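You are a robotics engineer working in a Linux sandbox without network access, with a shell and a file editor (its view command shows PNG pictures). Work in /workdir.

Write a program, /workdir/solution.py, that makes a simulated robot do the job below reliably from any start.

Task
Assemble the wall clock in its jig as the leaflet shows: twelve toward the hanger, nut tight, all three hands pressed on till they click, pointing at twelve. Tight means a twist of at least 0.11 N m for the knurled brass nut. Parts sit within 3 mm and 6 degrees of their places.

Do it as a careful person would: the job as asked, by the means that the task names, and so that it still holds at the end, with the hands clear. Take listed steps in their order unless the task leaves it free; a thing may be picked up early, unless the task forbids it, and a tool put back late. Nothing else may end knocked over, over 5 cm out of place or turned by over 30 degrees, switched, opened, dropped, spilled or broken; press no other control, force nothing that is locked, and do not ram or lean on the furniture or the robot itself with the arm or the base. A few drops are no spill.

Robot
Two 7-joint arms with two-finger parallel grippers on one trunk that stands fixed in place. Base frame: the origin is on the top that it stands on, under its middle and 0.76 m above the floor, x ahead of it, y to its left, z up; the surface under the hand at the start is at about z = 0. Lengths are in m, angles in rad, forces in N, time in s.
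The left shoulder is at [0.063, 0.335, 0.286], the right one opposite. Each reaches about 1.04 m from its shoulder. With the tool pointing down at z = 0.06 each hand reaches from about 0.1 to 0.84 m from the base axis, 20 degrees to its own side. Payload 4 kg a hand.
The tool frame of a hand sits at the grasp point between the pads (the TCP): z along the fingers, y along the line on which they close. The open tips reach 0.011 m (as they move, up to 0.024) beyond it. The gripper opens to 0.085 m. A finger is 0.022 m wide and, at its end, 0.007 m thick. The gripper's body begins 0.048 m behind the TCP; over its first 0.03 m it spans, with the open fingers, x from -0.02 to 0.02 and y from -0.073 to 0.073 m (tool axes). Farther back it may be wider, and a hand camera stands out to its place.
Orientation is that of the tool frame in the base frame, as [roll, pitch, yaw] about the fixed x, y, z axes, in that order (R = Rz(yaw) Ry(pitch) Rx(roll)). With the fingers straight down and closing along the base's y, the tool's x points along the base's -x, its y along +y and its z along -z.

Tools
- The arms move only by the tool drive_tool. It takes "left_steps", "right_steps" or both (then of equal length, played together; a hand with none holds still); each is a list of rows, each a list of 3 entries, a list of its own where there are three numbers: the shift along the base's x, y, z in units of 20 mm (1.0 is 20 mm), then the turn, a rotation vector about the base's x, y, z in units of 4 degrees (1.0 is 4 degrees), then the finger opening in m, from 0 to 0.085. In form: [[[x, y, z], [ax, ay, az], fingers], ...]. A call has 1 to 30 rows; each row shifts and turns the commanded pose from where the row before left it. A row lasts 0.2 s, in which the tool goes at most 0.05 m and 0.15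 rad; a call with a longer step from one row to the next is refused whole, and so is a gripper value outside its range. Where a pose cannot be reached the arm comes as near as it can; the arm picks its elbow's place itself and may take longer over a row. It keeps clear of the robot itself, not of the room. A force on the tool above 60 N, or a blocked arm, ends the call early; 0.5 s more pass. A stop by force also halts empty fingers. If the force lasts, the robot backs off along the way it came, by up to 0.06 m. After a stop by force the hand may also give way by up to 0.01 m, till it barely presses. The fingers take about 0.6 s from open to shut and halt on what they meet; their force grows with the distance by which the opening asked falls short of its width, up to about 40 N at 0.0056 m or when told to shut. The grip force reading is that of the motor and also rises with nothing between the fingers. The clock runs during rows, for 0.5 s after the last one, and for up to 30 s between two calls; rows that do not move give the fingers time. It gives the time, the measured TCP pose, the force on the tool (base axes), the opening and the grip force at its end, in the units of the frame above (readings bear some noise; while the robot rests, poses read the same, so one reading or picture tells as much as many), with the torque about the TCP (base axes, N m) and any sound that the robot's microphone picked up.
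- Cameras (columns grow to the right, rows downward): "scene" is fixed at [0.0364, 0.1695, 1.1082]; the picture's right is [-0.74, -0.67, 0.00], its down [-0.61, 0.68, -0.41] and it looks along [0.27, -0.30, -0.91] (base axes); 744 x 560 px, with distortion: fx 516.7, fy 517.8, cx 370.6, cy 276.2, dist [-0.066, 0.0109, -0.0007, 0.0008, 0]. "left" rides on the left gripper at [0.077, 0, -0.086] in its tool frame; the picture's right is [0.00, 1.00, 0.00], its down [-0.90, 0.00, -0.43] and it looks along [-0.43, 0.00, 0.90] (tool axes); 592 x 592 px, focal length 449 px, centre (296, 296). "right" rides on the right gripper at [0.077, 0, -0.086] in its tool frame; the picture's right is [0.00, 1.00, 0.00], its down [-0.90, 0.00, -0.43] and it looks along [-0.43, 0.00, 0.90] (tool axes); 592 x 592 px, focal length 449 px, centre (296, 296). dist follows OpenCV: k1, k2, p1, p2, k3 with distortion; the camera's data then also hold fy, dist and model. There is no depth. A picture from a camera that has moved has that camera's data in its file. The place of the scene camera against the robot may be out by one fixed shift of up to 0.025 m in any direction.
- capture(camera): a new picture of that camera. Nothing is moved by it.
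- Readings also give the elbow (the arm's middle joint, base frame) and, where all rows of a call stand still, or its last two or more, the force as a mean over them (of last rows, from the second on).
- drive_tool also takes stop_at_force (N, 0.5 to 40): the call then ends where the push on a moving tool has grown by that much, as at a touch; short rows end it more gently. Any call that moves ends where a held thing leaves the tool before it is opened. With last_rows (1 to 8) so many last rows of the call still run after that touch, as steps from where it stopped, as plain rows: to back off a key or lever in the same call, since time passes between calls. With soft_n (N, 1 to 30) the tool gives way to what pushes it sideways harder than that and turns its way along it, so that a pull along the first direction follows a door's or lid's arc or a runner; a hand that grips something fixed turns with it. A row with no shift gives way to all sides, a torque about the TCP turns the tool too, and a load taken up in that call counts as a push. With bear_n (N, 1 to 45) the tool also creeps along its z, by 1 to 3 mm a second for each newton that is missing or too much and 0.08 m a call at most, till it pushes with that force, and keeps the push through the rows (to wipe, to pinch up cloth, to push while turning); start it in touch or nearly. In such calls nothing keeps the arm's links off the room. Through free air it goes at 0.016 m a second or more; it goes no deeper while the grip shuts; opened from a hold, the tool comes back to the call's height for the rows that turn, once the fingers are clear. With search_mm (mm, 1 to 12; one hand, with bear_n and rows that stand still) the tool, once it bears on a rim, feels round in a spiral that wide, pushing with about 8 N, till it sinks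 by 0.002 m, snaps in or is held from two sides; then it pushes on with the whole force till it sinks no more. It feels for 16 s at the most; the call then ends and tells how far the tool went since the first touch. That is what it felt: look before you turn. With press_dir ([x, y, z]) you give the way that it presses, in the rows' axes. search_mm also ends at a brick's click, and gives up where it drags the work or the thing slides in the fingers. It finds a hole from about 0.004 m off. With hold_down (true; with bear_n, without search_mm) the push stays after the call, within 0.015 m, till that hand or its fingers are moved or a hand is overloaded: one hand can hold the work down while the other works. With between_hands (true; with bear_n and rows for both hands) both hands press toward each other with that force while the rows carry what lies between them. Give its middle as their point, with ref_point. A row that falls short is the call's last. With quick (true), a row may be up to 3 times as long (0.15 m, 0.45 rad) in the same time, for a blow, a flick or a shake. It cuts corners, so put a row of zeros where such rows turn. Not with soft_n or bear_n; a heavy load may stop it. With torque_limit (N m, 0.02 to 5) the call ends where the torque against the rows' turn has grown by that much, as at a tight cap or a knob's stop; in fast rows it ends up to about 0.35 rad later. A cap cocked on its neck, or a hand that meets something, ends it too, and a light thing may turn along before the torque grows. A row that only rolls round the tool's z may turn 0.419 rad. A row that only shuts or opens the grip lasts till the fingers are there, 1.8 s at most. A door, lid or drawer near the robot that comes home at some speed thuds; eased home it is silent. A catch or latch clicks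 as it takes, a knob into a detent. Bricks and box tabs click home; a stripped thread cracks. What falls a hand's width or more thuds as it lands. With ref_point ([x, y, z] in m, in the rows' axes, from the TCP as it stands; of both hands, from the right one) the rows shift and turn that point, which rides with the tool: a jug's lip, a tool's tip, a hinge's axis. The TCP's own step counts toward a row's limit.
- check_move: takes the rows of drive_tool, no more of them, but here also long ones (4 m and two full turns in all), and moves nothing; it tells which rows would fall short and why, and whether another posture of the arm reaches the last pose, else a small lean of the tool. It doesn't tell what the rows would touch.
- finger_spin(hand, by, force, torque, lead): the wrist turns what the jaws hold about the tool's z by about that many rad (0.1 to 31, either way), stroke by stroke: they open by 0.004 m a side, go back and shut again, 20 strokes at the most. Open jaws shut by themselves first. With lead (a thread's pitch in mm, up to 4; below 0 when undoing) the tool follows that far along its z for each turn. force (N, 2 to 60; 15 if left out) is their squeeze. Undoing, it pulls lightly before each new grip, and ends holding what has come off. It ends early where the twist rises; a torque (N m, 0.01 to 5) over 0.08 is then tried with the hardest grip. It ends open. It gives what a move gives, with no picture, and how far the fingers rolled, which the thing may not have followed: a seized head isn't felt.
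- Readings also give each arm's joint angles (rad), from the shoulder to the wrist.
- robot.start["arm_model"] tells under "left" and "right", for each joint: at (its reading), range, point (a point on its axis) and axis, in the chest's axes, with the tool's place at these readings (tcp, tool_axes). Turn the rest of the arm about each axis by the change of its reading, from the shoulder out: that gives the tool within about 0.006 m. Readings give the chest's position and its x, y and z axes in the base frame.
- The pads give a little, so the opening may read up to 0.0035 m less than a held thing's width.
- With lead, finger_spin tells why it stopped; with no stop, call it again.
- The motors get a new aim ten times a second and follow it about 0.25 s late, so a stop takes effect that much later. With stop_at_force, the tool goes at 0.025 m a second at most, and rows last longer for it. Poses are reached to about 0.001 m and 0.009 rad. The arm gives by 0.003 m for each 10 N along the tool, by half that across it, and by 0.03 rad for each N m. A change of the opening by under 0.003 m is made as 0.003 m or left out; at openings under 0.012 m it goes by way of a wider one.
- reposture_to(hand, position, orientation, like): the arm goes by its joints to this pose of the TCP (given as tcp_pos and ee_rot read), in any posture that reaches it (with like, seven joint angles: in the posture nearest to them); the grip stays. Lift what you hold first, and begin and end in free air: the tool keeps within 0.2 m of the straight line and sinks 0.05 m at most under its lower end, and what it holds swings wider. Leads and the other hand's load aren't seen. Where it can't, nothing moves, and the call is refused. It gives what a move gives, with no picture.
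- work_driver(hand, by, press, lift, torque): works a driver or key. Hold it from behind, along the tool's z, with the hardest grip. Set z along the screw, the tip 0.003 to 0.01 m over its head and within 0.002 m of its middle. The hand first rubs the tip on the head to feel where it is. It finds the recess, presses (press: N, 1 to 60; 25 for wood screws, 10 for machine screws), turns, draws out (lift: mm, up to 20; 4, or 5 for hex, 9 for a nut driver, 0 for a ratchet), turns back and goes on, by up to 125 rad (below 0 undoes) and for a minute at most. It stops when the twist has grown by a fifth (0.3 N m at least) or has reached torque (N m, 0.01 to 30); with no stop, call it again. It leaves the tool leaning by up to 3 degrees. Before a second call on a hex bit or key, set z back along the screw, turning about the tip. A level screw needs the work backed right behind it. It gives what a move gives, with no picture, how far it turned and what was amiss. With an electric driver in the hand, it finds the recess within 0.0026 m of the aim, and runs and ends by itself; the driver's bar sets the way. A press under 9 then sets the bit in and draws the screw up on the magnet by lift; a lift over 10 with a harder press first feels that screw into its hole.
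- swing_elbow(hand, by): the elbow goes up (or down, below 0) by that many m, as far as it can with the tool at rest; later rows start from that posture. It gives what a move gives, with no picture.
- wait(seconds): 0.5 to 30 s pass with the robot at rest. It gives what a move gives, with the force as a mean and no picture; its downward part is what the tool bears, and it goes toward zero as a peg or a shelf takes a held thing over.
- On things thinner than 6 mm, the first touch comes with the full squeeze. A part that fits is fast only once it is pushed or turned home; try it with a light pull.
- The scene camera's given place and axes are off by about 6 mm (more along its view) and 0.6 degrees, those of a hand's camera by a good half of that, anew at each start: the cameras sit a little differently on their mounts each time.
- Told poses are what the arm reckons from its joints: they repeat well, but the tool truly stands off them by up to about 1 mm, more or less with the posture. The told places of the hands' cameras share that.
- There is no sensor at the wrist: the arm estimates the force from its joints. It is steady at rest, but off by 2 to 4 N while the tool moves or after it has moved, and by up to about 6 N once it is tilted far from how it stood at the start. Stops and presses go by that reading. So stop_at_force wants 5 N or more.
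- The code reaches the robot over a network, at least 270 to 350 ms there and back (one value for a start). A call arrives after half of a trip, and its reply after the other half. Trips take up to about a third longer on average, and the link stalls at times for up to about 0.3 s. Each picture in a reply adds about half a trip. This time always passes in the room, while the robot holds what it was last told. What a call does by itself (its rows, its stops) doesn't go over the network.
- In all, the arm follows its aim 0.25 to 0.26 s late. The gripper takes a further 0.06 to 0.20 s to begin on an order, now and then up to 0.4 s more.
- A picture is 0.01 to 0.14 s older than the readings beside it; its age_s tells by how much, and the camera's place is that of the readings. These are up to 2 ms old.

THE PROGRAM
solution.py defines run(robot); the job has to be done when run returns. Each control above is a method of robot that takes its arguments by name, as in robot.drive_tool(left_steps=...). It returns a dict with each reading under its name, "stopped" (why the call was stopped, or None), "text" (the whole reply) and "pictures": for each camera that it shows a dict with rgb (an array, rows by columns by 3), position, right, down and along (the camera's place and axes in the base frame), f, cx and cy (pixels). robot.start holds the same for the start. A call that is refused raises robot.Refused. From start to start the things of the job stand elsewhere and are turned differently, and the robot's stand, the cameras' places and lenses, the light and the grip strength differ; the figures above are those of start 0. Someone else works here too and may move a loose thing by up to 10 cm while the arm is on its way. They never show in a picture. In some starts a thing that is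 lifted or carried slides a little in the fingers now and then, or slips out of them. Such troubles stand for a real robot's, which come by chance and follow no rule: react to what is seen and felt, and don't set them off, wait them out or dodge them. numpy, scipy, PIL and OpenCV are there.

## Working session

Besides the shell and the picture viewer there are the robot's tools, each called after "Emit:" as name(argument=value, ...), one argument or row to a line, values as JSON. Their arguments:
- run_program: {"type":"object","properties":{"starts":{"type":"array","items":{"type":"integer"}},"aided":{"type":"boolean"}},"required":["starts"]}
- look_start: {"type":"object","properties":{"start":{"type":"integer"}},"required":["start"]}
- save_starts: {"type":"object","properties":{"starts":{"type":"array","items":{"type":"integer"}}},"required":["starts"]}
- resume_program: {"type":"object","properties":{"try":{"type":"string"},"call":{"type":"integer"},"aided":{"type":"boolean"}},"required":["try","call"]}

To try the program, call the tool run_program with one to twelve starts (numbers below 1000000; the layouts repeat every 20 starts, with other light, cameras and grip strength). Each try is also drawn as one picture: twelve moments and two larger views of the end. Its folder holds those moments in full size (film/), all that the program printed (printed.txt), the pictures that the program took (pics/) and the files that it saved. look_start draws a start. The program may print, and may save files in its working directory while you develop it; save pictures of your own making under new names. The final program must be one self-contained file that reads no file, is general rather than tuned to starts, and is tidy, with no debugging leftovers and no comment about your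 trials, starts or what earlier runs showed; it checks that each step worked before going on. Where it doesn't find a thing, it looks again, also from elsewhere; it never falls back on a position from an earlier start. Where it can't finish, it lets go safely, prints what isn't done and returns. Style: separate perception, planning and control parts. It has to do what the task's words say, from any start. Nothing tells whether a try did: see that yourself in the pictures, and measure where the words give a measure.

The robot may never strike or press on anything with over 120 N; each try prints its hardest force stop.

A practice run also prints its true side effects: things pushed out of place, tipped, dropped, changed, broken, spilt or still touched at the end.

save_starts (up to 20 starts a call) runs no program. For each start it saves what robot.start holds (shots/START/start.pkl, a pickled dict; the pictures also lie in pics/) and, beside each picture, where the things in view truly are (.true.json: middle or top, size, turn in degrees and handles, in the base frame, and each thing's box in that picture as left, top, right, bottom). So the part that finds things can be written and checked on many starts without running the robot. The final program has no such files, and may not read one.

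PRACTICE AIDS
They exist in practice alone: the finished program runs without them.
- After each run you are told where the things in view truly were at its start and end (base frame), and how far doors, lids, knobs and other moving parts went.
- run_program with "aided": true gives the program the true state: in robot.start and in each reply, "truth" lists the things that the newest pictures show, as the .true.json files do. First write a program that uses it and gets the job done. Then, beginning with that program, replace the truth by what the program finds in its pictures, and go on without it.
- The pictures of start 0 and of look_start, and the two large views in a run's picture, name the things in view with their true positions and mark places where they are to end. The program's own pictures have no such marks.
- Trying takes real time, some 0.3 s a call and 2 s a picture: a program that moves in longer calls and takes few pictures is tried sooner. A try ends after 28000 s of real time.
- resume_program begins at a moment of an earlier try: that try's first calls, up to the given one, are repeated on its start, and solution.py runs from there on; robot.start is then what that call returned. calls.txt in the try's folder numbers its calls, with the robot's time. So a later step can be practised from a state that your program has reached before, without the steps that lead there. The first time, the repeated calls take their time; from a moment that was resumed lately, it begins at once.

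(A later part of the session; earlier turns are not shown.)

```bash
cd /workdir; cat dev/mkheld.py; cat dev/t33.py; cat dev/replay.py; cat dev/mk.sh; ls runs | tail -50
```

```text
import sys,os,pickle,glob,types,numpy as np,cv2,io,contextlib
from multiprocessing import Pool
cv2.setNumThreads(1)
class End(BaseException): pass
class Fake:
    class Refused(Exception): pass
    def __init__(s,d): s.start,s.log=pickle.load(open(d+'/log.pkl','rb')); s.i=0; s.truth={}; s.start['pictures']={}
    def __getattr__(s,n):
        def f(**kw):
            if s.i>=len(s.log) or s.log[s.i][0]!=n: raise End('%d %s'%(s.i,n))
            r=dict(s.log[s.i][2]); s.i+=1; s.raw=r['pictures'] or getattr(s,'raw',None)
            r['pictures']={k:dict(v,rgb=cv2.imdecode(v['rgb'],1)) for k,v in r['pictures'].items()}
            for t in r.get('truth') or []: s.truth[t['name']]=t
            return r
        return f
def job(d):
    name=os.path.basename(d); out='/workdir/dev/held/%s.pkl'%name
    if os.path.exists(out): return
    os.makedirs('/tmp/rp/'+name,exist_ok=True); os.chdir('/tmp/rp/'+name)
    S=types.ModuleType('S'); sys.modules['S']=S; exec(compile(open(d+'/solution.py').read(),'sol','exec'),S.__dict__)
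    R=Fake(d); rec=[]; old=S.Lookout.check_held; S._LIMIT[:]=[1e9,1e9]
    def ch(s,part,held):
        r=old(s,part,held); p=R.raw['left']; told=S.shift(*1000*np.array(p['position'])); told[:3,:3]=S.Rotation.from_matrix(np.c_[p['right'],p['down'],p['along']]).as_matrix()
        sh=s.shapes[part]
        rec.append(dict(run=name,call=R.i,part=part.name,held=held,result=r,pic=p,tool=S.shift(z=s.arm.datum)@told@S.inverse(S.CAMERA_MOUNT),width=s.arm.width,mount=s.camera.mount,cast=s.camera.cast,dial=s.scene.poses.get(S.DIAL),truth=R.truth.get(S._TN[part.name]),edges=sh.edges if part is S.DIAL else None,mov=s.scene.movement,tb=R.truth.get('clock work board')))
        return r
    S.Lookout.check_held=ch
    try:
        with contextlib.redirect_stdout(io.StringIO()): S._run(S._Spy(R))
    except End as e: print(name,'diverged',e,len(R.log))
    except Exception as e: print(name,repr(e))
    pickle.dump(rec,open(out,'wb'))
if __name__=='__main__':
    os.makedirs('/workdir/dev/held',exist_ok=True)
    ds=sorted(d for p in sys.argv[1:] for d in glob.glob('/workdir/runs/%s'%p) if os.path.exists(d+'/log.pkl'))
    with Pool(os.cpu_count(),maxtasksperchild=1) as P: P.map(job,ds,1)
from replay import *
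ims=[]
for run,k in [('043_start811',42),('043_start831',52),('040_start814',36)]:
    A,get=views(run)
    held0=inverse(DOWN@shift(z=-finger_reach(20)))@shift(z=-2)
    for kk in (k-1,k):
        v=get(kk); sh=NUT.shape
        found=fit(sh,v.tool@held0,[v],(1.0,1.0,0.4,2.5,4),1.5)
        slides=[nudged(held0,np.r_[x,0,0,0,p*DEGREE,0]) for x in (-7,-3.5,0,3.5,7) for p in (-16,0,16)]
        slid=best_of([fit(sh,v.tool@s,[v],(3,1.0,1.5,8,4)) for s in slides])
        print(run,kk,'nominal %.2f'%match(sh,v.tool@held0,[v]),'found',show(inverse(v.tool)@found.pose),'%.2f'%found.score,'slid',show(inverse(v.tool)@slid.pose),'%.2f'%slid.score, v.truth['knurled brass nut']['centre'],v.tool[:3,3])
        held0=inverse(v.tool)@found.pose
        ims+=[draw(v,sh,found.pose,330,60)]
sheet([ims[i] for i in (0,2,4,1,3,5)],3)
from data import *
class End(Exception): pass
class Fake:
    class Refused(Exception): pass
    def __init__(s,run,upto=None):
        s.start,s.log=pickle.load(open(glob.glob('/workdir/runs/%s/log.pkl'%run)[0],'rb')); s.i=0; s.upto=upto or len(s.log); s.truth={}
    def __getattr__(s,n):
        def f(**kw):
            if s.i>=s.upto or s.log[s.i][0]!=n: raise End('%d %s'%(s.i,n))
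            r=dict(s.log[s.i][2]); s.i+=1
            r['pictures']={k:dict(v,rgb=cv2.imdecode(v['rgb'],1)) for k,v in r['pictures'].items()}
            for t in r.get('truth') or []: s.truth[t['name']]=t
            return r
        return f
def replay(run,upto=None,check=False):
    """Re-run the current sources on a recorded try. Returns assembler, views."""
    R=Fake(run,upto); A=S.Assembler(R); V=[]
    old=A.arm.photograph
    def ph(c,d):
        v=old(c,d); v.name='p%d c%d'%(len(V)+1,R.i); v.truth=dict(R.truth); V.append(v); return v
    A.arm.photograph=ph
    try: A.assemble()
    except (End,S.Trouble,S.Setback) as e: print('replay ended:',repr(e))
    return A,V
def views(run):
    """Calibrated views of a recorded try, whatever the sources now do after the survey."""
    R=Fake(run); A=S.Assembler(R)
    A.arm.ease=lambda: (A.arm.go_home() if any(x[0]=='reposture_to' for x in R.log[R.i:R.i+2]) else None)
    try: A.helper.stow(); A.arm.go_home(); A.eyes.survey()
    except Exception as e: print('survey',repr(e))
    V=[None]; w=85
    for i,(n,kw,r) in enumerate(R.log):
        w=r.get('left_width',w/1000)*1000
        if n=='capture':
            p=r['pictures']['left']; told=shift(*1000*np.array(p['position'])); told[:3,:3]=Rotation.from_matrix(np.c_[p['right'],p['down'],p['along']]).as_matrix()
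            V.append((p,shift(z=A.arm.datum)@told@inverse(CAMERA_MOUNT),w,r.get('truth')))
    def get(k):
        p,T,w,t=V[k]; v=View(dict(p,rgb=cv2.imdecode(p['rgb'],1)),T,w,A.eyes.camera); v.name='p%d'%k; v.truth={x['name']:x for x in t or []}; return v
    return A,get
#!/bin/bash
cd /workdir
if [ "$1" = final ]; then cat src/*.py > solution.py; else cat src/*.py dev/tail.py $@ dev/hooks.py > solution.py; fi
python -m py_compile solution.py && wc -l solution.py
038_start705
038_start707
038_start709
038_start710
038_start711
039_start509
039_start800
039_start801
039_start802
039_start803
039_start804
039_start805
039_start806
039_start807
039_start808
039_start809
039_start810
040_start811
040_start812
040_start813
040_start814
040_start815
040_start816
040_start817
040_start818
040_start819
040_start820
040_start821
040_start822
041_start811
041_start812
041_start813
041_start815
041_start817
041_start819
042_start811
042_start812
042_start813
042_start815
042_start819
043_start811
043_start830
043_start831
043_start832
043_start833
043_start834
043_start835
043_start836
043_start837
043_start838
```

```bash
cd /workdir/dev; nohup python mkheld.py '043_*' '040_*' '039_*' > /tmp/mkheld.log 2>&1 &
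cd /workdir; cat src/a_head.py src/b_things.py; sed -n 274,300p src/f_job.py
```

```text
"""Assemble the wall clock in its jig with the left arm.

Lengths are in mm and angles in rad; a pose is a 4 x 4 matrix in the base frame.
The file has five parts: the things, perception, planning, control and the job.
"""
import itertools
import re
from contextlib import suppress
from dataclasses import dataclass, replace

import cv2
import numpy as np
from scipy.optimize import least_squares
from scipy.spatial.transform import Rotation

DEGREE = np.pi / 180
UP = np.array([0.0, 0.0, 1.0])


class Trouble(Exception):
    """The job cannot go on."""


def shift(x=0.0, y=0.0, z=0.0):
    pose = np.eye(4)
    pose[:3, 3] = x, y, z
    return pose


def turn(x=0.0, y=0.0, z=0.0):
    pose = np.eye(4)
    pose[:3, :3] = Rotation.from_rotvec([x, y, z]).as_matrix()
    return pose


def inverse(pose):
    return np.linalg.inv(pose)


def apply(pose, points):
    return np.asarray(points, float) @ pose[:3, :3].T + pose[:3, 3]


def unit(vectors):
    return vectors / (np.linalg.norm(vectors, axis=-1, keepdims=True) + 1e-12)


def nudged(pose, step):
    """The pose shifted by step[:3] and turned about its own origin by step[3:], in base axes."""
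    moved = turn(*step[3:]) @ pose
    moved[:3, 3] = pose[:3, 3] + step[:3]
    return moved


def step_between(start, end):
    """The step that nudges one pose into the other."""
    spin = Rotation.from_matrix(end[:3, :3] @ start[:3, :3].T).as_rotvec()
    return np.r_[end[:3, 3] - start[:3, 3], spin]


def heading(pose):
    return np.arctan2(pose[1, 0], pose[0, 0])


def tilt(pose):
    return np.arccos(np.clip(pose[2, 2], -1, 1))


def wrapped(angle):
    return (angle + np.pi) % (2 * np.pi) - np.pi


def level(pose):
    """The pose set upright, with its place and heading kept."""
    return shift(*pose[:3, 3]) @ turn(z=heading(pose))


# ======================================================================================
# The things: shapes of the parts, the board and the gripper
# ======================================================================================

def circle(radius, start=0.0, end=2 * np.pi):
    angles = np.linspace(start, end, 49)
    return radius * np.c_[np.cos(angles), np.sin(angles)]


def rectangle(half_x, half_y):
    return np.array([(1, -1), (1, 1), (-1, 1), (-1, -1), (1, -1)]) * (half_x, half_y)


def mirrored(half):
    """An anticlockwise outline, from the (x, half width) pairs of one side."""
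    half = np.array(half, float)
    return np.r_[half * (1, -1), half[::-1]]


def inside(outline, spacing):
    """A grid of the points within an outline."""
    low, high = outline.min(0), outline.max(0)
    grid = itertools.product(*[np.arange(a, b + 1e-6, spacing) for a, b in zip(low, high)])
    contour = outline.astype(np.float32)
    return np.array([p for p in grid if cv2.pointPolygonTest(contour, p, False) >= 0])


def at_height(points, z):
    return np.c_[points, np.full(len(points), float(z))]


class Shape:
    """A rigid thing as the edges that show in a picture, and points that show its colour."""

    def __init__(self, colour=None, spacing=1.0):
        self.colour = colour
        self.spacing = spacing
        self.edges = np.zeros((0, 13))      # point, run, normals of its two faces, convex or not
        self.rings = np.zeros((0, 4))       # radius, height, radial and axial part of the normal
        self.core = np.zeros((0, 3))        # points within the thing
        self.skin = np.zeros((0, 3))        # points that cover it densely
        self.underside = None               # a mark that shows only when it lies upside down

    def edge(self, outline, z, facing=1, wall=0, convex=True):
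        """Add an edge round a flat face; its wall looks outward (1), inward (-1) or isn't there."""
        along = np.r_[0, np.cumsum(np.linalg.norm(np.diff(outline, axis=0), axis=1))]
        marks = np.linspace(0, along[-1], int(np.ceil(along[-1] / self.spacing)) + 1)
        line = at_height(np.c_[np.interp(marks, along, outline[:, 0]),
                               np.interp(marks, along, outline[:, 1])], z)
        runs = np.diff(line, axis=0)
        faces = np.tile(facing * UP, (len(runs), 1))
        walls = wall * unit(np.cross(runs, UP)) if wall else faces
        rows = np.c_[line[:-1] + runs / 2, runs, faces, walls, np.full(len(runs), convex)]
        self.edges = np.r_[self.edges, rows]
        return self

    def plate(self, outline, low, high):
        self.edge(outline, high, 1, 1).edge(outline, low, -1, 1)
        cover = inside(outline, 0.7)
        self.skin = np.r_[self.skin, at_height(cover, low), at_height(cover, high)]
        return self

    def round(self, profile):
        """Add a smooth surface round the z axis, from (radius, height) pairs going up."""
        profile = np.array(profile, float)
        runs = np.diff(profile, axis=0)
        self.rings = np.r_[self.rings, np.c_[profile[:-1] + runs / 2, runs[:, 1], -runs[:, 0]]]
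        return self

    def tube(self, radius, low, high):
        return self.round([(radius, z) for z in np.linspace(low, high, int(high - low) + 1)])

    def hole(self, radius, low, high):
        wall = -1 if high - low < radius else 0
        return self.edge(circle(radius), high, 1, wall).edge(circle(radius), low, -1, wall)

    def coloured(self, points):
        self.core = np.r_[self.core, points]
        return self

    def contour(self, eye):
        """The edges seen from a point in the shape's frame: points, runs, how clearly they show."""
        sight = eye - self.edges[:, :3]
        seen = sum(((self.edges[:, k:k + 3] * sight).sum(1) > 0).astype(int) for k in (6, 9))
        crease = (self.edges[:, 6:9] != self.edges[:, 9:12]).any(1)
        clearness = np.where(seen == 2, np.where(crease, 0.3, 1.0), seen * self.edges[:, 12])
        parts = [np.c_[self.edges[:, :6], clearness][clearness > 0]]
        radius, z, outward, upward = self.rings.T
        cosine = (radius * outward - (eye[2] - z) * upward) / (np.hypot(*eye[:2]) * outward + 1e-9)
        for side in (-1, 1):
            angle = np.arctan2(eye[1], eye[0]) + side * np.arccos(np.clip(cosine, -1, 1))
            c, s = np.cos(angle), np.sin(angle)
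            points = np.c_[radius * c, radius * s, z]
            rays = unit(eye - points)
            across = unit(np.cross(np.c_[outward * c, outward * s, upward], rays))
            length = np.abs((np.c_[-upward * c, -upward * s, outward] * across).sum(1))
            runs = across * np.maximum(length, 0.1)[:, None]
            parts.append(np.c_[points, runs, np.ones(len(z))][np.abs(cosine) < 1])
        rows = np.concatenate(parts)
        return rows[:, :3], rows[:, 3:6], rows[:, 6]


def ring_shape(colour, radius, low, high):
    shape = Shape(colour).plate(circle(radius), low, high).tube(radius, low, high)
    shape.skin[shape.skin[:, 2] == low, 2] = 0
    return shape.hole(4.3, low, high).coloured(at_height(circle(radius / 2 + 2.15), (low + high) / 2))


def hand_shape(colour, blade, bore, domed=False):
    """A hand along x: a blade on a hub whose bore is countersunk below, and open or domed over above."""
    shape = Shape(colour).plate(mirrored(blade), 4.5, 5.8)
    shape.edge(circle(7), 0, -1, 1).edge(circle(bore + 1.3), 0, -1).edge(circle(bore), 1.3, -1)
    shape.underside = Shape(colour, 0.5).edge(circle(bore + 1.3), 0, -1)
    shape.coloured(at_height(circle(4.8)[::3], 3)).coloured([(x, 0, 5) for x in np.arange(8, blade[-1][0] - 6, 1.5)])
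    cover = inside(circle(7), 0.7)
    shape.skin = np.r_[shape.skin, at_height(cover, 0), at_height(cover, 6)]
    if domed:
        dome = [(7 * np.cos(a), 4.5 + 3.8 * np.sin(a)) for a in np.linspace(0, 1.4, 30)]
        return shape.tube(7, 0, 4.5).round(dome)
    gap = np.arcsin(blade[0][1] / 7)
    return shape.edge(circle(7, gap, 2 * np.pi - gap), 6, 1, 1).tube(7, 0, 6).edge(circle(bore), 6)


def dial_shape():
    """The dial's rim and hole; its twelve lies along x. The print is learnt from pictures."""
    shape = Shape("ivory").edge(circle(4.3), 5)
    shape.spacing = 2.5
    shape.edge(circle(75), 12.2, 1, 1).edge(circle(75), 0, -1, 1)
    shape.edge(circle(69.9), 12.2, 1, -1).edge(circle(69.9), 5, 1, -1, convex=False)
    cover = inside(circle(75), 0.7)
    shape.skin = np.r_[np.c_[cover, np.where(np.hypot(*cover.T) > 69.5, 14, 5)], at_height(cover[::7], 0)]
    return shape.coloured(at_height(np.r_[circle(30), circle(48), circle(66)], 5))


def twelve_mark_shape():
    """The black triangle under the dial's twelve."""
    outline = np.array([(34.9, -6.3), (46.8, 0), (34.9, 6.3), (34.9, -6.3)])
    return Shape("grey").edge(outline, 5).coloured(at_height(circle(2) + (39, 0), 5))


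def board_shape():
    return Shape(spacing=6).edge(rectangle(*BOARD_HALF), 0, 1, 1)


def shaft_shape(above=0.0):
    """The stepped shaft as far as it stands free; heights count from the top of the board."""
    shape = Shape(spacing=0.6)
    for radius, low, high in [(4, 17, 33), (2.55, 36, 41), (1.7, 42, 47), (0.95, 48, 51)]:
        if high > above + 1:
            shape.tube(radius, max(low, above), high).edge(circle(radius), max(low, above), 1, 1, convex=False)
    return shape


def movement_shape(body):
    """The movement's shaft on the z axis and its hanger along x, with or without its body."""
    shape = shaft_shape()
    shape.colour, shape.spacing = "grey", 1.5
    if body:
        shape.edge(rectangle(28, 28), 14)
    end = circle(9, -np.pi / 2, np.pi / 2) + (45.7, 0)
    shape.edge(np.r_[[(25.5, -9)], end, [(25.5, 9), (25.5, -9)]], 17)
    shape.edge(circle(3.25) + (45.8, 0), 17)
    return shape.coloured(at_height(np.r_[circle(15), circle(22)], 17))


@dataclass(eq=False)
class Part:
    """A loose part. Its origin is the middle of its hole, on its underside."""
    name: str
    kind: str
    shape: Shape
    width: float            # across, where it is gripped
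    height: float           # of the wall that is gripped
    bite: float             # the fingertips' best height over its underside
    peg: tuple              # where it waits, in the board's frame
    foot: float             # radius of that peg's foot
    seat: float             # height of its underside over the board once it is on the shaft
    slack: float            # it is on the shaft when it gets within this of its seat

    def middle(self, pose):
        return apply(pose, self.shape.core).mean(0)

    def turned_over(self, pose):
        return pose @ shift(z=self.height) @ turn(x=np.pi)


HOUR_BLADE = [(6, 3.5), (23.5, 3.1), (28.8, 7.5), (42, 0)]
MINUTE_BLADE = [(6.5, 2.8), (36, 2.2), (43.8, 5.2), (63, 0)]
SECOND_BLADE = [(6.7, 2.1), (64, 1.1)]
RIM_RADIUS = 71.4           # from the dial's middle to that of two flat pads across its rim
BLADE_HEIGHT = 5.15         # of a blade's middle over the underside of its hub

GASKET = Part("gasket", "ring", ring_shape("grey", 16, 0, 3), 32, 3, -2, (52, -135, 12), 9.5, 17, 6)
DIAL = Part("dial", "dial", dial_shape(), 6, 14, 6, (0, 200, 10), 31, 20, 6)
WASHER = Part("washer", "ring", ring_shape("grey", 11.1, 0.5, 1.5), 22, 2, -2.5, (52, -200, 12), 7, 25, 6)
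NUT = Part("nut", "ring", ring_shape("yellow", 10, 0, 8), 20, 8, 2, (52, -262, 10), 7, 27, 8)
HOUR = Part("hour hand", "hand", hand_shape("grey", HOUR_BLADE, 2.8), 14, 6, 1.4, (-62, -135, 14), 5, 36, 5)
MINUTE = Part("minute hand", "hand", hand_shape("yellow", MINUTE_BLADE, 1.8), 14, 6, 1.4, (-62, -199, 14), 5, 42, 5)
SECOND = Part("second hand", "hand", hand_shape("red", SECOND_BLADE, 1.1, domed=True),
              14, 6, 1.4, (-62, -262, 14), 5, 48, 2.7)
PARTS = [GASKET, DIAL, WASHER, NUT, HOUR, MINUTE, SECOND]

BOARD_TOP = 40.0
BOARD_HALF = (90, 300)
SHAFT_TOP = 52.0
THREAD_PITCH = 1.0

FULL_OPENING = 85.0
SHOULDER = np.array([63.0, 335.0, 286.0])
OTHER_SHOULDER = SHOULDER * (1, -1, 1)
WRIST = np.array([0.0, 0.0, -310.0])    # in the tool's frame
WRIST_REACH = (255.0, 725.0)            # from the shoulder, with the elbow folded and stretched
DOWN = np.diag([-1.0, 1.0, -1.0, 1.0])
CAMERA_MOUNT = shift(77, 0, -86.4) @ turn(y=-25.48 * DEGREE) @ turn(z=np.pi / 2)
HAND_HULL = np.array([*itertools.product((-20, 20), (-73, 73), [-60]),      # the gripper's body
                      *itertools.product([105], (-45, 45), (-70, -110)),    # the camera
                      *at_height(circle(50)[::4], -150), *at_height(circle(55)[::4], -340)])


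def finger_reach(opening):
    """How far the fingertips stand beyond the tool's origin; they swing forward as they close."""
    return np.sqrt(57.5 ** 2 - (opening / 2 - 5.5) ** 2) - 33.6


def gripper_points(opening, sweep=0.0):
    """Points on the gripper's underside, with the room that each finger sweeps as it closes."""
    pad = itertools.product(np.linspace(-11, 11, 12), np.linspace(-sweep, 7, 6), [0])
    sides = itertools.product((-11, 11), (0, 7), range(3, 40, 4))
    rib = [(x, min(7 + 2.6 * rise, 12.5 + 0.5 * rise), rise + 1.5)
           for x in (-8, -4, 0, 4, 8) for rise in (1, *range(2, 41, 3))]
    links = itertools.product(range(-20, 21, 10), range(0, 41, 8), [42])
    x, out, rise = np.array([*pad, *sides, *rib, *links]).T
    finger = np.c_[x, out + opening / 2, finger_reach(opening) - rise]
    camera = list(itertools.product((55, 100), (-45, 0, 45), [-70]))
    return np.r_[finger, finger * (1, -1, 1), camera]


    def points(self):
        """Points on it and on the gripper, in the tool's frame."""
        skin = self.part.shape.skin[::11 if self.part is DIAL else 3]
        return np.r_[gripper_points(self.width), apply(self.held, skin)]


class Assembler:
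    """Carries out the leaflet's steps."""

    def __init__(self, robot):
        self.arm = WorkingArm(robot)
        self.helper = HelpingArm(robot)
        self.eyes = Lookout(self.arm)
        self.load = None
        self.failed_grasps = []
        self.done = []

    @property
    def scene(self):
        return self.eyes.scene

    def assemble(self):
        self.helper.stow()
        self.arm.go_home()
        self.eyes.survey()
        for part in PARTS:
            self.fit_part(part)
```

```bash
cd /workdir; cat src/c_perception.py
```

```text
# ======================================================================================
# Perception: finding shapes in the hand camera's pictures
# ======================================================================================

OPPONENT_COLOURS = np.array([[0.33, 0.8, 0.3], [0.33, -0.8, 0.3], [0.33, 0, -0.6]], np.float32)
# Colours as (log red/green, log green/blue) against the dial's face: middle and spread.
COLOURS = {"grey": ((-0.05, -0.1), (0.12, 0.16)), "ivory": ((0, 0), (0.12, 0.25)),
           "yellow": ((0.25, 0.95), (0.16, 0.35)), "red": ((1.0, 0), (0.35, 0.25))}


def edge_field(rgb, blur):
    """Per pixel a complex number: twice the direction across the edge, of size 1 on its crest."""
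    channels = cv2.GaussianBlur(rgb @ OPPONENT_COLOURS, (0, 0), blur)
    slope = cv2.Sobel(channels, -1, 1, 0) + 1j * cv2.Sobel(channels, -1, 0, 1)
    power = (np.abs(slope) ** 2).sum(2).astype(np.float32)
    grain = 6 * np.median(power[power > 0]) + 30
    return ((slope ** 2).sum(2) / (cv2.dilate(power, np.ones((5, 5))) + grain)).astype(np.complex64)


def hue(rgb):
    return -np.diff(np.log(rgb + 6.0), axis=-1)


def sample(image, pixels):
    """The image's values at an array of (column, row) places."""
    if np.iscomplexobj(image):
        pair = sample(image[..., None].view(np.float32), pixels)
        return pair[..., 0] + 1j * pair[..., 1]
    grid = pixels.astype(np.float32).reshape(len(pixels), -1, 2)
    values = cv2.remap(image, grid, None, cv2.INTER_LINEAR, borderMode=cv2.BORDER_REPLICATE)
    return values.reshape(pixels.shape[:-1] + image.shape[2:])


class Camera:
    """What is learnt about the hand camera: its seat on the tool and its colour cast."""

    def __init__(self):
        self.mount = CAMERA_MOUNT
        self.cast = np.array([0.02, 0.06])

    def likeness(self, rgb, colour):
        """From 0 to 1, how like a colour the pixels are; where they glare, that can't be told."""
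        middle, spread = COLOURS[colour]
        likeness = np.exp(-0.5 * (((hue(rgb) - self.cast - middle) / spread) ** 2).sum(-1))
        return np.maximum(likeness, 0.4 * (rgb.max(-1) > 245))


class View:
    """A picture, with the tool's pose, the fingers' opening and the dial's pose when it was taken."""

    def __init__(self, picture, tool, opening, camera, dial=None):
        self.rgb = picture["rgb"].astype(np.float32)
        self.focal = picture["f"]
        self.centre = np.array([picture["cx"], picture["cy"]]) - 0.5
        self.tool, self.opening, self.camera, self.dial = tool, opening, camera, dial
        self.edges = edge_field(self.rgb, 0.9)

    @property
    def pose(self):
        return self.tool @ self.camera.mount

    def project(self, points):
        local = apply(inverse(self.pose), points)
        return self.centre + self.focal * local[..., :2] / np.maximum(local[..., 2:], 1.0)

    def rays(self, pixels):
        return at_height((pixels - self.centre) / self.focal, 1) @ self.pose[:3, :3].T

    def shows(self, points):
        """Which points lie in the picture and are not behind a finger."""
        pixels = self.project(points)
        shown = ((pixels > 3) & (pixels < np.array(self.rgb.shape[1::-1]) - 4)).all(-1)
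        eye = self.camera.mount[:3, 3]
        sight = apply(inverse(self.tool), points) - eye
        for x, lowest, thick in [(19, 38, 1), (11, -1, 0), (7, 1, 1), (0, -1, 1), (-11, -1, 0)]:
            share = (x - eye[0]) / np.minimum(sight[..., 0], -1e-6)
            out = np.abs(eye[1] + share * sight[..., 1]) - self.opening / 2
            depth = eye[2] + share * sight[..., 2]
            rise = finger_reach(self.opening) - depth
            back = np.where(rise > 38, 60, 15 if thick else 8)
            shown &= ~((share < 1) & (rise > lowest) & ((out > -1) & (out < back) | (depth < -47.5)))
        return shown

    def sees(self, points):
        """Which points are shown and not hidden under the dial either."""
        seen = self.shows(points)
        if self.dial is not None:
            eye, points = apply(inverse(self.dial), self.pose[:3, 3]), apply(inverse(self.dial), points)
            for z in (0, 13):
                crossings = eye[:2] + (points - eye)[:, :2] * (z - eye[2]) / np.minimum(points[:, 2:] - eye[2], -1)
                seen &= (np.hypot(*crossings.T) > 75.5) | (points[:, 2] > -5)
        return seen

    def flatten(self, plane, half, cell):
        """The picture laid onto a square of a plane, and which of it is shown."""
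        steps = np.arange(-half, half + cell / 2, cell)
        points = apply(plane, np.stack([*np.meshgrid(steps, steps), np.zeros((len(steps),) * 2)], -1))
        shrink = cell * self.focal / np.linalg.norm(plane[:3, 3] - self.pose[:3, 3])
        smooth = cv2.GaussianBlur(self.rgb, (0, 0), 0.4 * shrink) if shrink > 1.3 else self.rgb
        return sample(smooth, self.project(points)), self.shows(points)

    def trace(self, shape, pose):
        """A shape's visible edges: their points, pixels, normals in the picture and weights."""
        points, runs, clearness = shape.contour(apply(inverse(pose), self.pose[:3, 3]))
        ends = self.project(apply(pose, points + runs))
        points = apply(pose, points)
        pixels = self.project(points)
        weights = clearness * np.linalg.norm(ends - pixels, axis=1)
        shown = self.sees(points)
        normals = unit(ends - pixels)[:, ::-1] * (1, -1)
        seen_share = weights[shown].sum() / weights.sum()
        return points[shown], pixels[shown], normals[shown], weights[shown], seen_share

    def edge_strength(self, pixels, normals, offsets):
        """How well the picture's edges agree with the given ones, at offsets along their normals."""
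        field = sample(self.edges, pixels[:, None] + offsets[:, None] * normals[:, None])
        agreement = field * (normals[:, :1] - 1j * normals[:, 1:]) ** 2
        return np.maximum(agreement.real - 0.7 * np.abs(agreement.imag), 0)


@dataclass
class Sighting:
    pose: np.ndarray
    score: float


def edge_equations(shape, pose, view, window):
    """Normal equations for the step that brings a shape's edges onto the nearest ones seen."""
    points, pixels, normals, weights, _ = view.trace(shape, pose)
    if len(points) < 8:
        return np.zeros((6, 6)), np.zeros(6)
    offsets = np.arange(-np.ceil(2 * window) - 1, np.ceil(2 * window) + 2)
    strength = view.edge_strength(pixels, normals, offsets)
    before, at, after = strength[:, :-2], strength[:, 1:-1], strength[:, 2:]
    crests = offsets[1:-1] + 0.5 * (after - before) / np.maximum(2 * at - before - after, 1e-3)
    pull = ((at >= before) & (at > after)) * at * np.exp(-0.5 * (crests / window) ** 2)
    best = np.arange(len(points)), pull.argmax(1)
    local = apply(inverse(view.pose), points)
    slopes = np.c_[normals, -(normals * local[:, :2]).sum(1) / local[:, 2]] * view.focal / local[:, 2:]
    slopes = slopes @ view.pose[:3, :3].T
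    jacobian = np.c_[slopes, np.cross(points - pose[:3, 3], slopes)]
    weighted = jacobian.T * (pull[best] * weights / (6 * window ** 2))
    return weighted @ jacobian, weighted @ crests[best]


def match(shape, pose, views, slop=0.6):
    """From 0 to 1, how well the pictures bear out a shape at a pose, in its edges' worst direction."""
    found = expected = 0.0
    colours, shares = [], []
    for view in views:
        points, pixels, normals, weights, share = view.trace(shape, pose)
        if share < 0.2:
            continue
        shares.append(share)
        support = view.edge_strength(pixels, normals, np.linspace(-slop, slop, 5)).max(1)
        facing = weights[:, None] * (normals @ circle(1, 0, np.pi)[::4].T) ** 2
        found += weights.sum() * (support @ facing / (facing.sum(0) + 0.01 * weights.sum())).min()
        expected += weights.sum()
        core = apply(pose, shape.core)
        core = core[view.sees(core)]
        if len(core):
            colours.append(view.camera.likeness(sample(view.rgb, view.project(core)), shape.colour).mean())
    if not shares:
        return 0.0
    colour = min(1.0, 0.3 + 1.6 * np.mean(colours)) if colours else 1.0
    return found / expected * colour * min(1.0, max(shares) / 0.5)


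def fit(shape, guess, views, play, reach=3.0):
    """Fit a shape to the pictures, from a guess that is within about reach.

    play: the guess's standard errors in (x, y, z, tilt, heading), as mm and degrees.
    """
    stiffness = np.diag(1 / np.r_[play[:3], np.array(play)[[3, 3, 4]] * DEGREE] ** 2)
    pose = guess
    scales = [v.focal / np.linalg.norm(guess[:3, 3] - v.pose[:3, 3]) for v in views]
    for share in [1, 1, 0.7, 0.5, 0.35, 0.25, 0.15, 0.1, 0, 0]:
        matrix, vector = stiffness, stiffness @ step_between(pose, guess)
        for view, scale in zip(views, scales):
            more = edge_equations(shape, pose, view, max(1.0, 0.7 * reach * share * scale))
            matrix, vector = matrix + more[0], vector + more[1]
        pose = nudged(pose, np.linalg.solve(matrix, vector))
    return Sighting(pose, match(shape, pose, views))


def scan(shape, view, centre, radius, attitudes, cell=0.8, count=4):
    """Slide a shape in each attitude over a picture, round a point; gives the likeliest poses."""
    extent = np.linalg.norm(shape.edges[:, :3], axis=1).max() + 6
    margin = int(np.ceil(extent / cell))
    half = (int(radius / cell) + margin) * cell
    rgb, shown = view.flatten(shift(*centre), half, cell)
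    edges = cv2.GaussianBlur(edge_field(rgb, 0.8)[..., None].view(np.float32), (0, 0), 1.0)
    field = np.dstack([edges, view.camera.likeness(rgb, shape.colour)]).astype(np.float32) * shown[..., None]
    eye = view.pose[:3, 3] - centre

    def cells(points):
        return (eye[:2] + (points - eye)[:, :2] * eye[2] / (eye[2] - points[:, 2:])) / cell

    hits = []
    for attitude in attitudes:
        points, runs, clearness = shape.contour(apply(inverse(attitude), eye))
        places = cells(apply(attitude, points))
        runs = (cells(apply(attitude, points + runs)) - places) @ (1j, 1)
        strokes = clearness * runs ** 2 / (np.abs(runs) + 1e-9)
        strokes = np.conj(strokes) / np.abs(strokes).sum()
        core = cells(apply(attitude, shape.core))
        spots = np.rint(np.r_[places, core]).astype(int)
        corner = spots.min(0)
        template = np.zeros((*(spots.max(0) - corner + 1)[::-1], 3), np.float32)
        values = np.r_[np.c_[strokes.real, strokes.imag, np.zeros(len(strokes))],
                       np.tile([0, 0, 0.3 / len(core)], (len(core), 1))]
        np.add.at(template, tuple((spots - corner).T[::-1]), values)
        first = np.maximum(corner + margin, 0)
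        last = first + 2 * int(radius / cell) + template.shape[1::-1]
        scores = cv2.matchTemplate(field[first[1]:last[1], first[0]:last[0]], template, cv2.TM_CCORR)
        for _ in range(2):
            _, score, _, spot = cv2.minMaxLoc(scores)
            place = (first + spot - corner) * cell - half
            hits.append((score, shift(*(centre + np.r_[place, 0])) @ attitude))
            cv2.circle(scores, spot, int(6 / cell), -1, -1)
    hits.sort(key=lambda hit: -hit[0])
    return [pose for _, pose in hits[:count]]


def headings(count):
    return [turn(z=2 * np.pi * k / count) for k in range(count)]


def attitudes(part, thorough):
    """The ways in which a part may lie, in groups that are searched for one by one."""
    def leaning(angles, ways):
        return [way @ turn(y=angle * DEGREE) for angle in angles for way in ways]

    if part.kind == "dial":
        return [[np.eye(4)], leaning((12, 24, 36), headings(12))]
    if part.kind == "ring":
        return [[np.eye(4)], leaning((25, 50), headings(8)), leaning([90], headings(24)[:12])]
    rolls = (0, 90, -90, 180, 45, -45) if thorough else (0, 90, -90)
    pitches = (3, -28, 28) if thorough else (3,)
    return [[lean @ turn(x=roll * DEGREE) for lean in leaning(pitches, headings(48))] for roll in rolls]


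def best_of(sightings):
    return max(sightings, key=lambda sighting: sighting.score, default=Sighting(np.eye(4), 0.0))


def turned_to_match(shape, pose, views):
    """The pose turned about its own axis to where the shape matches best."""
    return max((pose @ way for way in headings(180)), key=lambda p: match(shape, p, views, 1.5))


def polish(shape, sighting, views, size):
    """Fit again from all round a sighting, as long as that finds a better match."""
    steps = np.diag([size, size, size, 8 * DEGREE, 8 * DEGREE, 4 * DEGREE])
    for _ in range(4):
        rival = best_of([fit(shape, nudged(sighting.pose, step), views, (5, 5, 5, 15, 10), size)
                         for step in (*steps, *-steps)])
        if rival.score < sighting.score + 0.02:
            break
        sighting = rival
    return sighting


def right_way_up(part, pose, views):
    """Fit a hand both ways up, as its outline is much the same; the countersink tells which is true."""
    pitches = [turn(y=pitch * DEGREE) for pitch in (-6, 0, 6)]
    fits = [best_of([fit(part.shape, guess @ pitch, views, (3, 3, 3, 8, 5), 2) for pitch in pitches])
            for guess in (pose, part.turned_over(pose))]
    overturned, upright = sorted(fits, key=lambda sighting: sighting.pose[2, 2])
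    return overturned if match(part.shape.underside, overturned.pose, views) > 0.18 else upright


def recognise(part, views, centre, radius, thorough):
    """Search round a point for a part lying in any way; more views than one give its depth."""
    cell = 1.5 if part.kind == "dial" else 0.8
    sightings = []
    for view, group in itertools.product(views, attitudes(part, thorough)):
        for pose in scan(part.shape, view, centre, radius, group, cell, 2):
            if len(views) > 1:
                ray = pose[:3, 3] - view.pose[:3, 3]
                deeper = [shift(*(ray * z / ray[2])) @ pose for z in np.arange(-24, 25, 1.5) * cell]
                pose = max(deeper, key=lambda p: match(part.shape, p, views, 3.0))
            sightings.append(fit(part.shape, pose, views, (5, 5, 5, 15, 10), 3 * cell))
    best = polish(part.shape, best_of(sightings), views, 3 * cell) if thorough else best_of(sightings)
    if part.kind == "ring" and best.pose[2, 2] < 0:
        best.pose = part.turned_over(best.pose)
    if part.kind == "hand" and thorough and abs(best.pose[2, 2]) > 0.6:
        best = right_way_up(part, best.pose, views)
    return best_of([best, fit(part.shape, best.pose, views, (5, 5, 5, 15, 10), 1.5)])


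def locate_movement(view, centre):
    shape = movement_shape(body=True)
    guesses = scan(shape, view, centre, 150, headings(48), 1.0, 6)
    return best_of([fit(shape, guess, [view], (5, 5, 3, 0.1, 10)) for guess in guesses])


def follow_marks(views, face, levels):
    """Where the same marks of the dial's face lie in each picture, and which of them were found."""
    half, cell = 80, 0.4
    flats = []
    for view in views:
        rgb, shown = view.flatten(face, half, cell)
        grey = rgb.mean(2)
        even = cv2.GaussianBlur(grey, (0, 0), 1.0) / (cv2.GaussianBlur(grey, (0, 0), 14) + 10)
        flats.append((np.clip(150 * even, 0, 255).astype(np.uint8), cv2.erode(np.uint8(shown), np.ones((21, 21)))))
    radius = np.hypot(*(np.indices(flats[0][0].shape) * cell - half))
    mask = np.uint8((radius > 12) & (radius < 60)) * flats[0][1]
    marks = cv2.goodFeaturesToTrack(flats[0][0], 80, 0.05, 12, mask=mask, blockSize=9)
    if marks is None:
        return None, np.zeros((len(views), 0), bool)
    pixels, found = [], []
    for view, (flat, shown) in zip(views, flats):
        places, status, error = cv2.calcOpticalFlowPyrLK(flats[0][0], flat, marks, None, maxLevel=levels)
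        pixels.append(view.project(apply(face, at_height(places[:, 0] * cell - half, 0))))
        found.append((status[:, 0] > 0) & (error[:, 0] < 12) & (sample(shown, places[:, 0]) > 0))
    return pixels, np.array(found)


def calibrate(camera, views, face):
    """Correct the camera's seat till all views agree on a level face, whose height is found too.

    Returns that face and the disagreement that is left, in mm.
    """
    def seat(x):
        return nudged(CAMERA_MOUNT, np.r_[x[:2], 0, x[3:] / 200])

    def disagreement(x):
        camera.mount = seat(x)
        rays = np.array([view.rays(p) for view, p in zip(views, pixels)])
        eyes = np.array([view.pose[:3, 3] for view in views])[:, None]
        places = (eyes + rays * (x[2] - eyes[..., 2:]) / rays[..., 2:])[..., :2]
        middle = (places * found[..., None]).sum(0) / np.maximum(found.sum(0), 1)[:, None]
        return (places - middle)[found].ravel()

    x = np.array([0, 0, face[2, 3], 0, 0, 0], float)
    for levels in (4, 2, 1):
        camera.mount = seat(x)
        pixels, found = follow_marks(views, face, levels)
        if found.sum(1).min() < 8:
            return face, np.inf
        x = least_squares(disagreement, x, loss="soft_l1", f_scale=0.2).x
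        face = shift(*face[:2, 3], x[2])
    return face, np.median(np.abs(disagreement(x)))


def printed_dial(view, pose):
    """The dial's shape together with the edges of its print, as a view shows them."""
    half, cell = 68, 0.4
    rgb, shown = view.flatten(pose @ shift(z=5), half, cell)
    field = edge_field(rgb, 1.2)
    crests = cv2.Canny(np.uint8(cv2.GaussianBlur(rgb, (0, 0), 1.2)), 40, 90, L2gradient=True) > 0
    rows, columns = np.nonzero(crests & shown & (np.abs(field) > 0.7))
    places, across = np.c_[columns, rows] * cell - half, np.angle(field[rows, columns]) / 2
    keep = (np.hypot(*places.T) > 14) & (np.hypot(*places.T) < 66)
    shape = dial_shape()
    for place, angle in list(zip(places[keep], across[keep]))[::max(1, keep.sum() // 700)]:
        run = 0.7 * np.array([-np.sin(angle), np.cos(angle)])
        shape.edge(np.array([place - run, place + run]), 5)
    return shape


def colour_cast(view, dial):
    """The hue that the dial's ivory face takes in this camera."""
    return np.median(hue(sample(view.rgb, view.project(apply(dial, DIAL.shape.core)))), axis=0)
```

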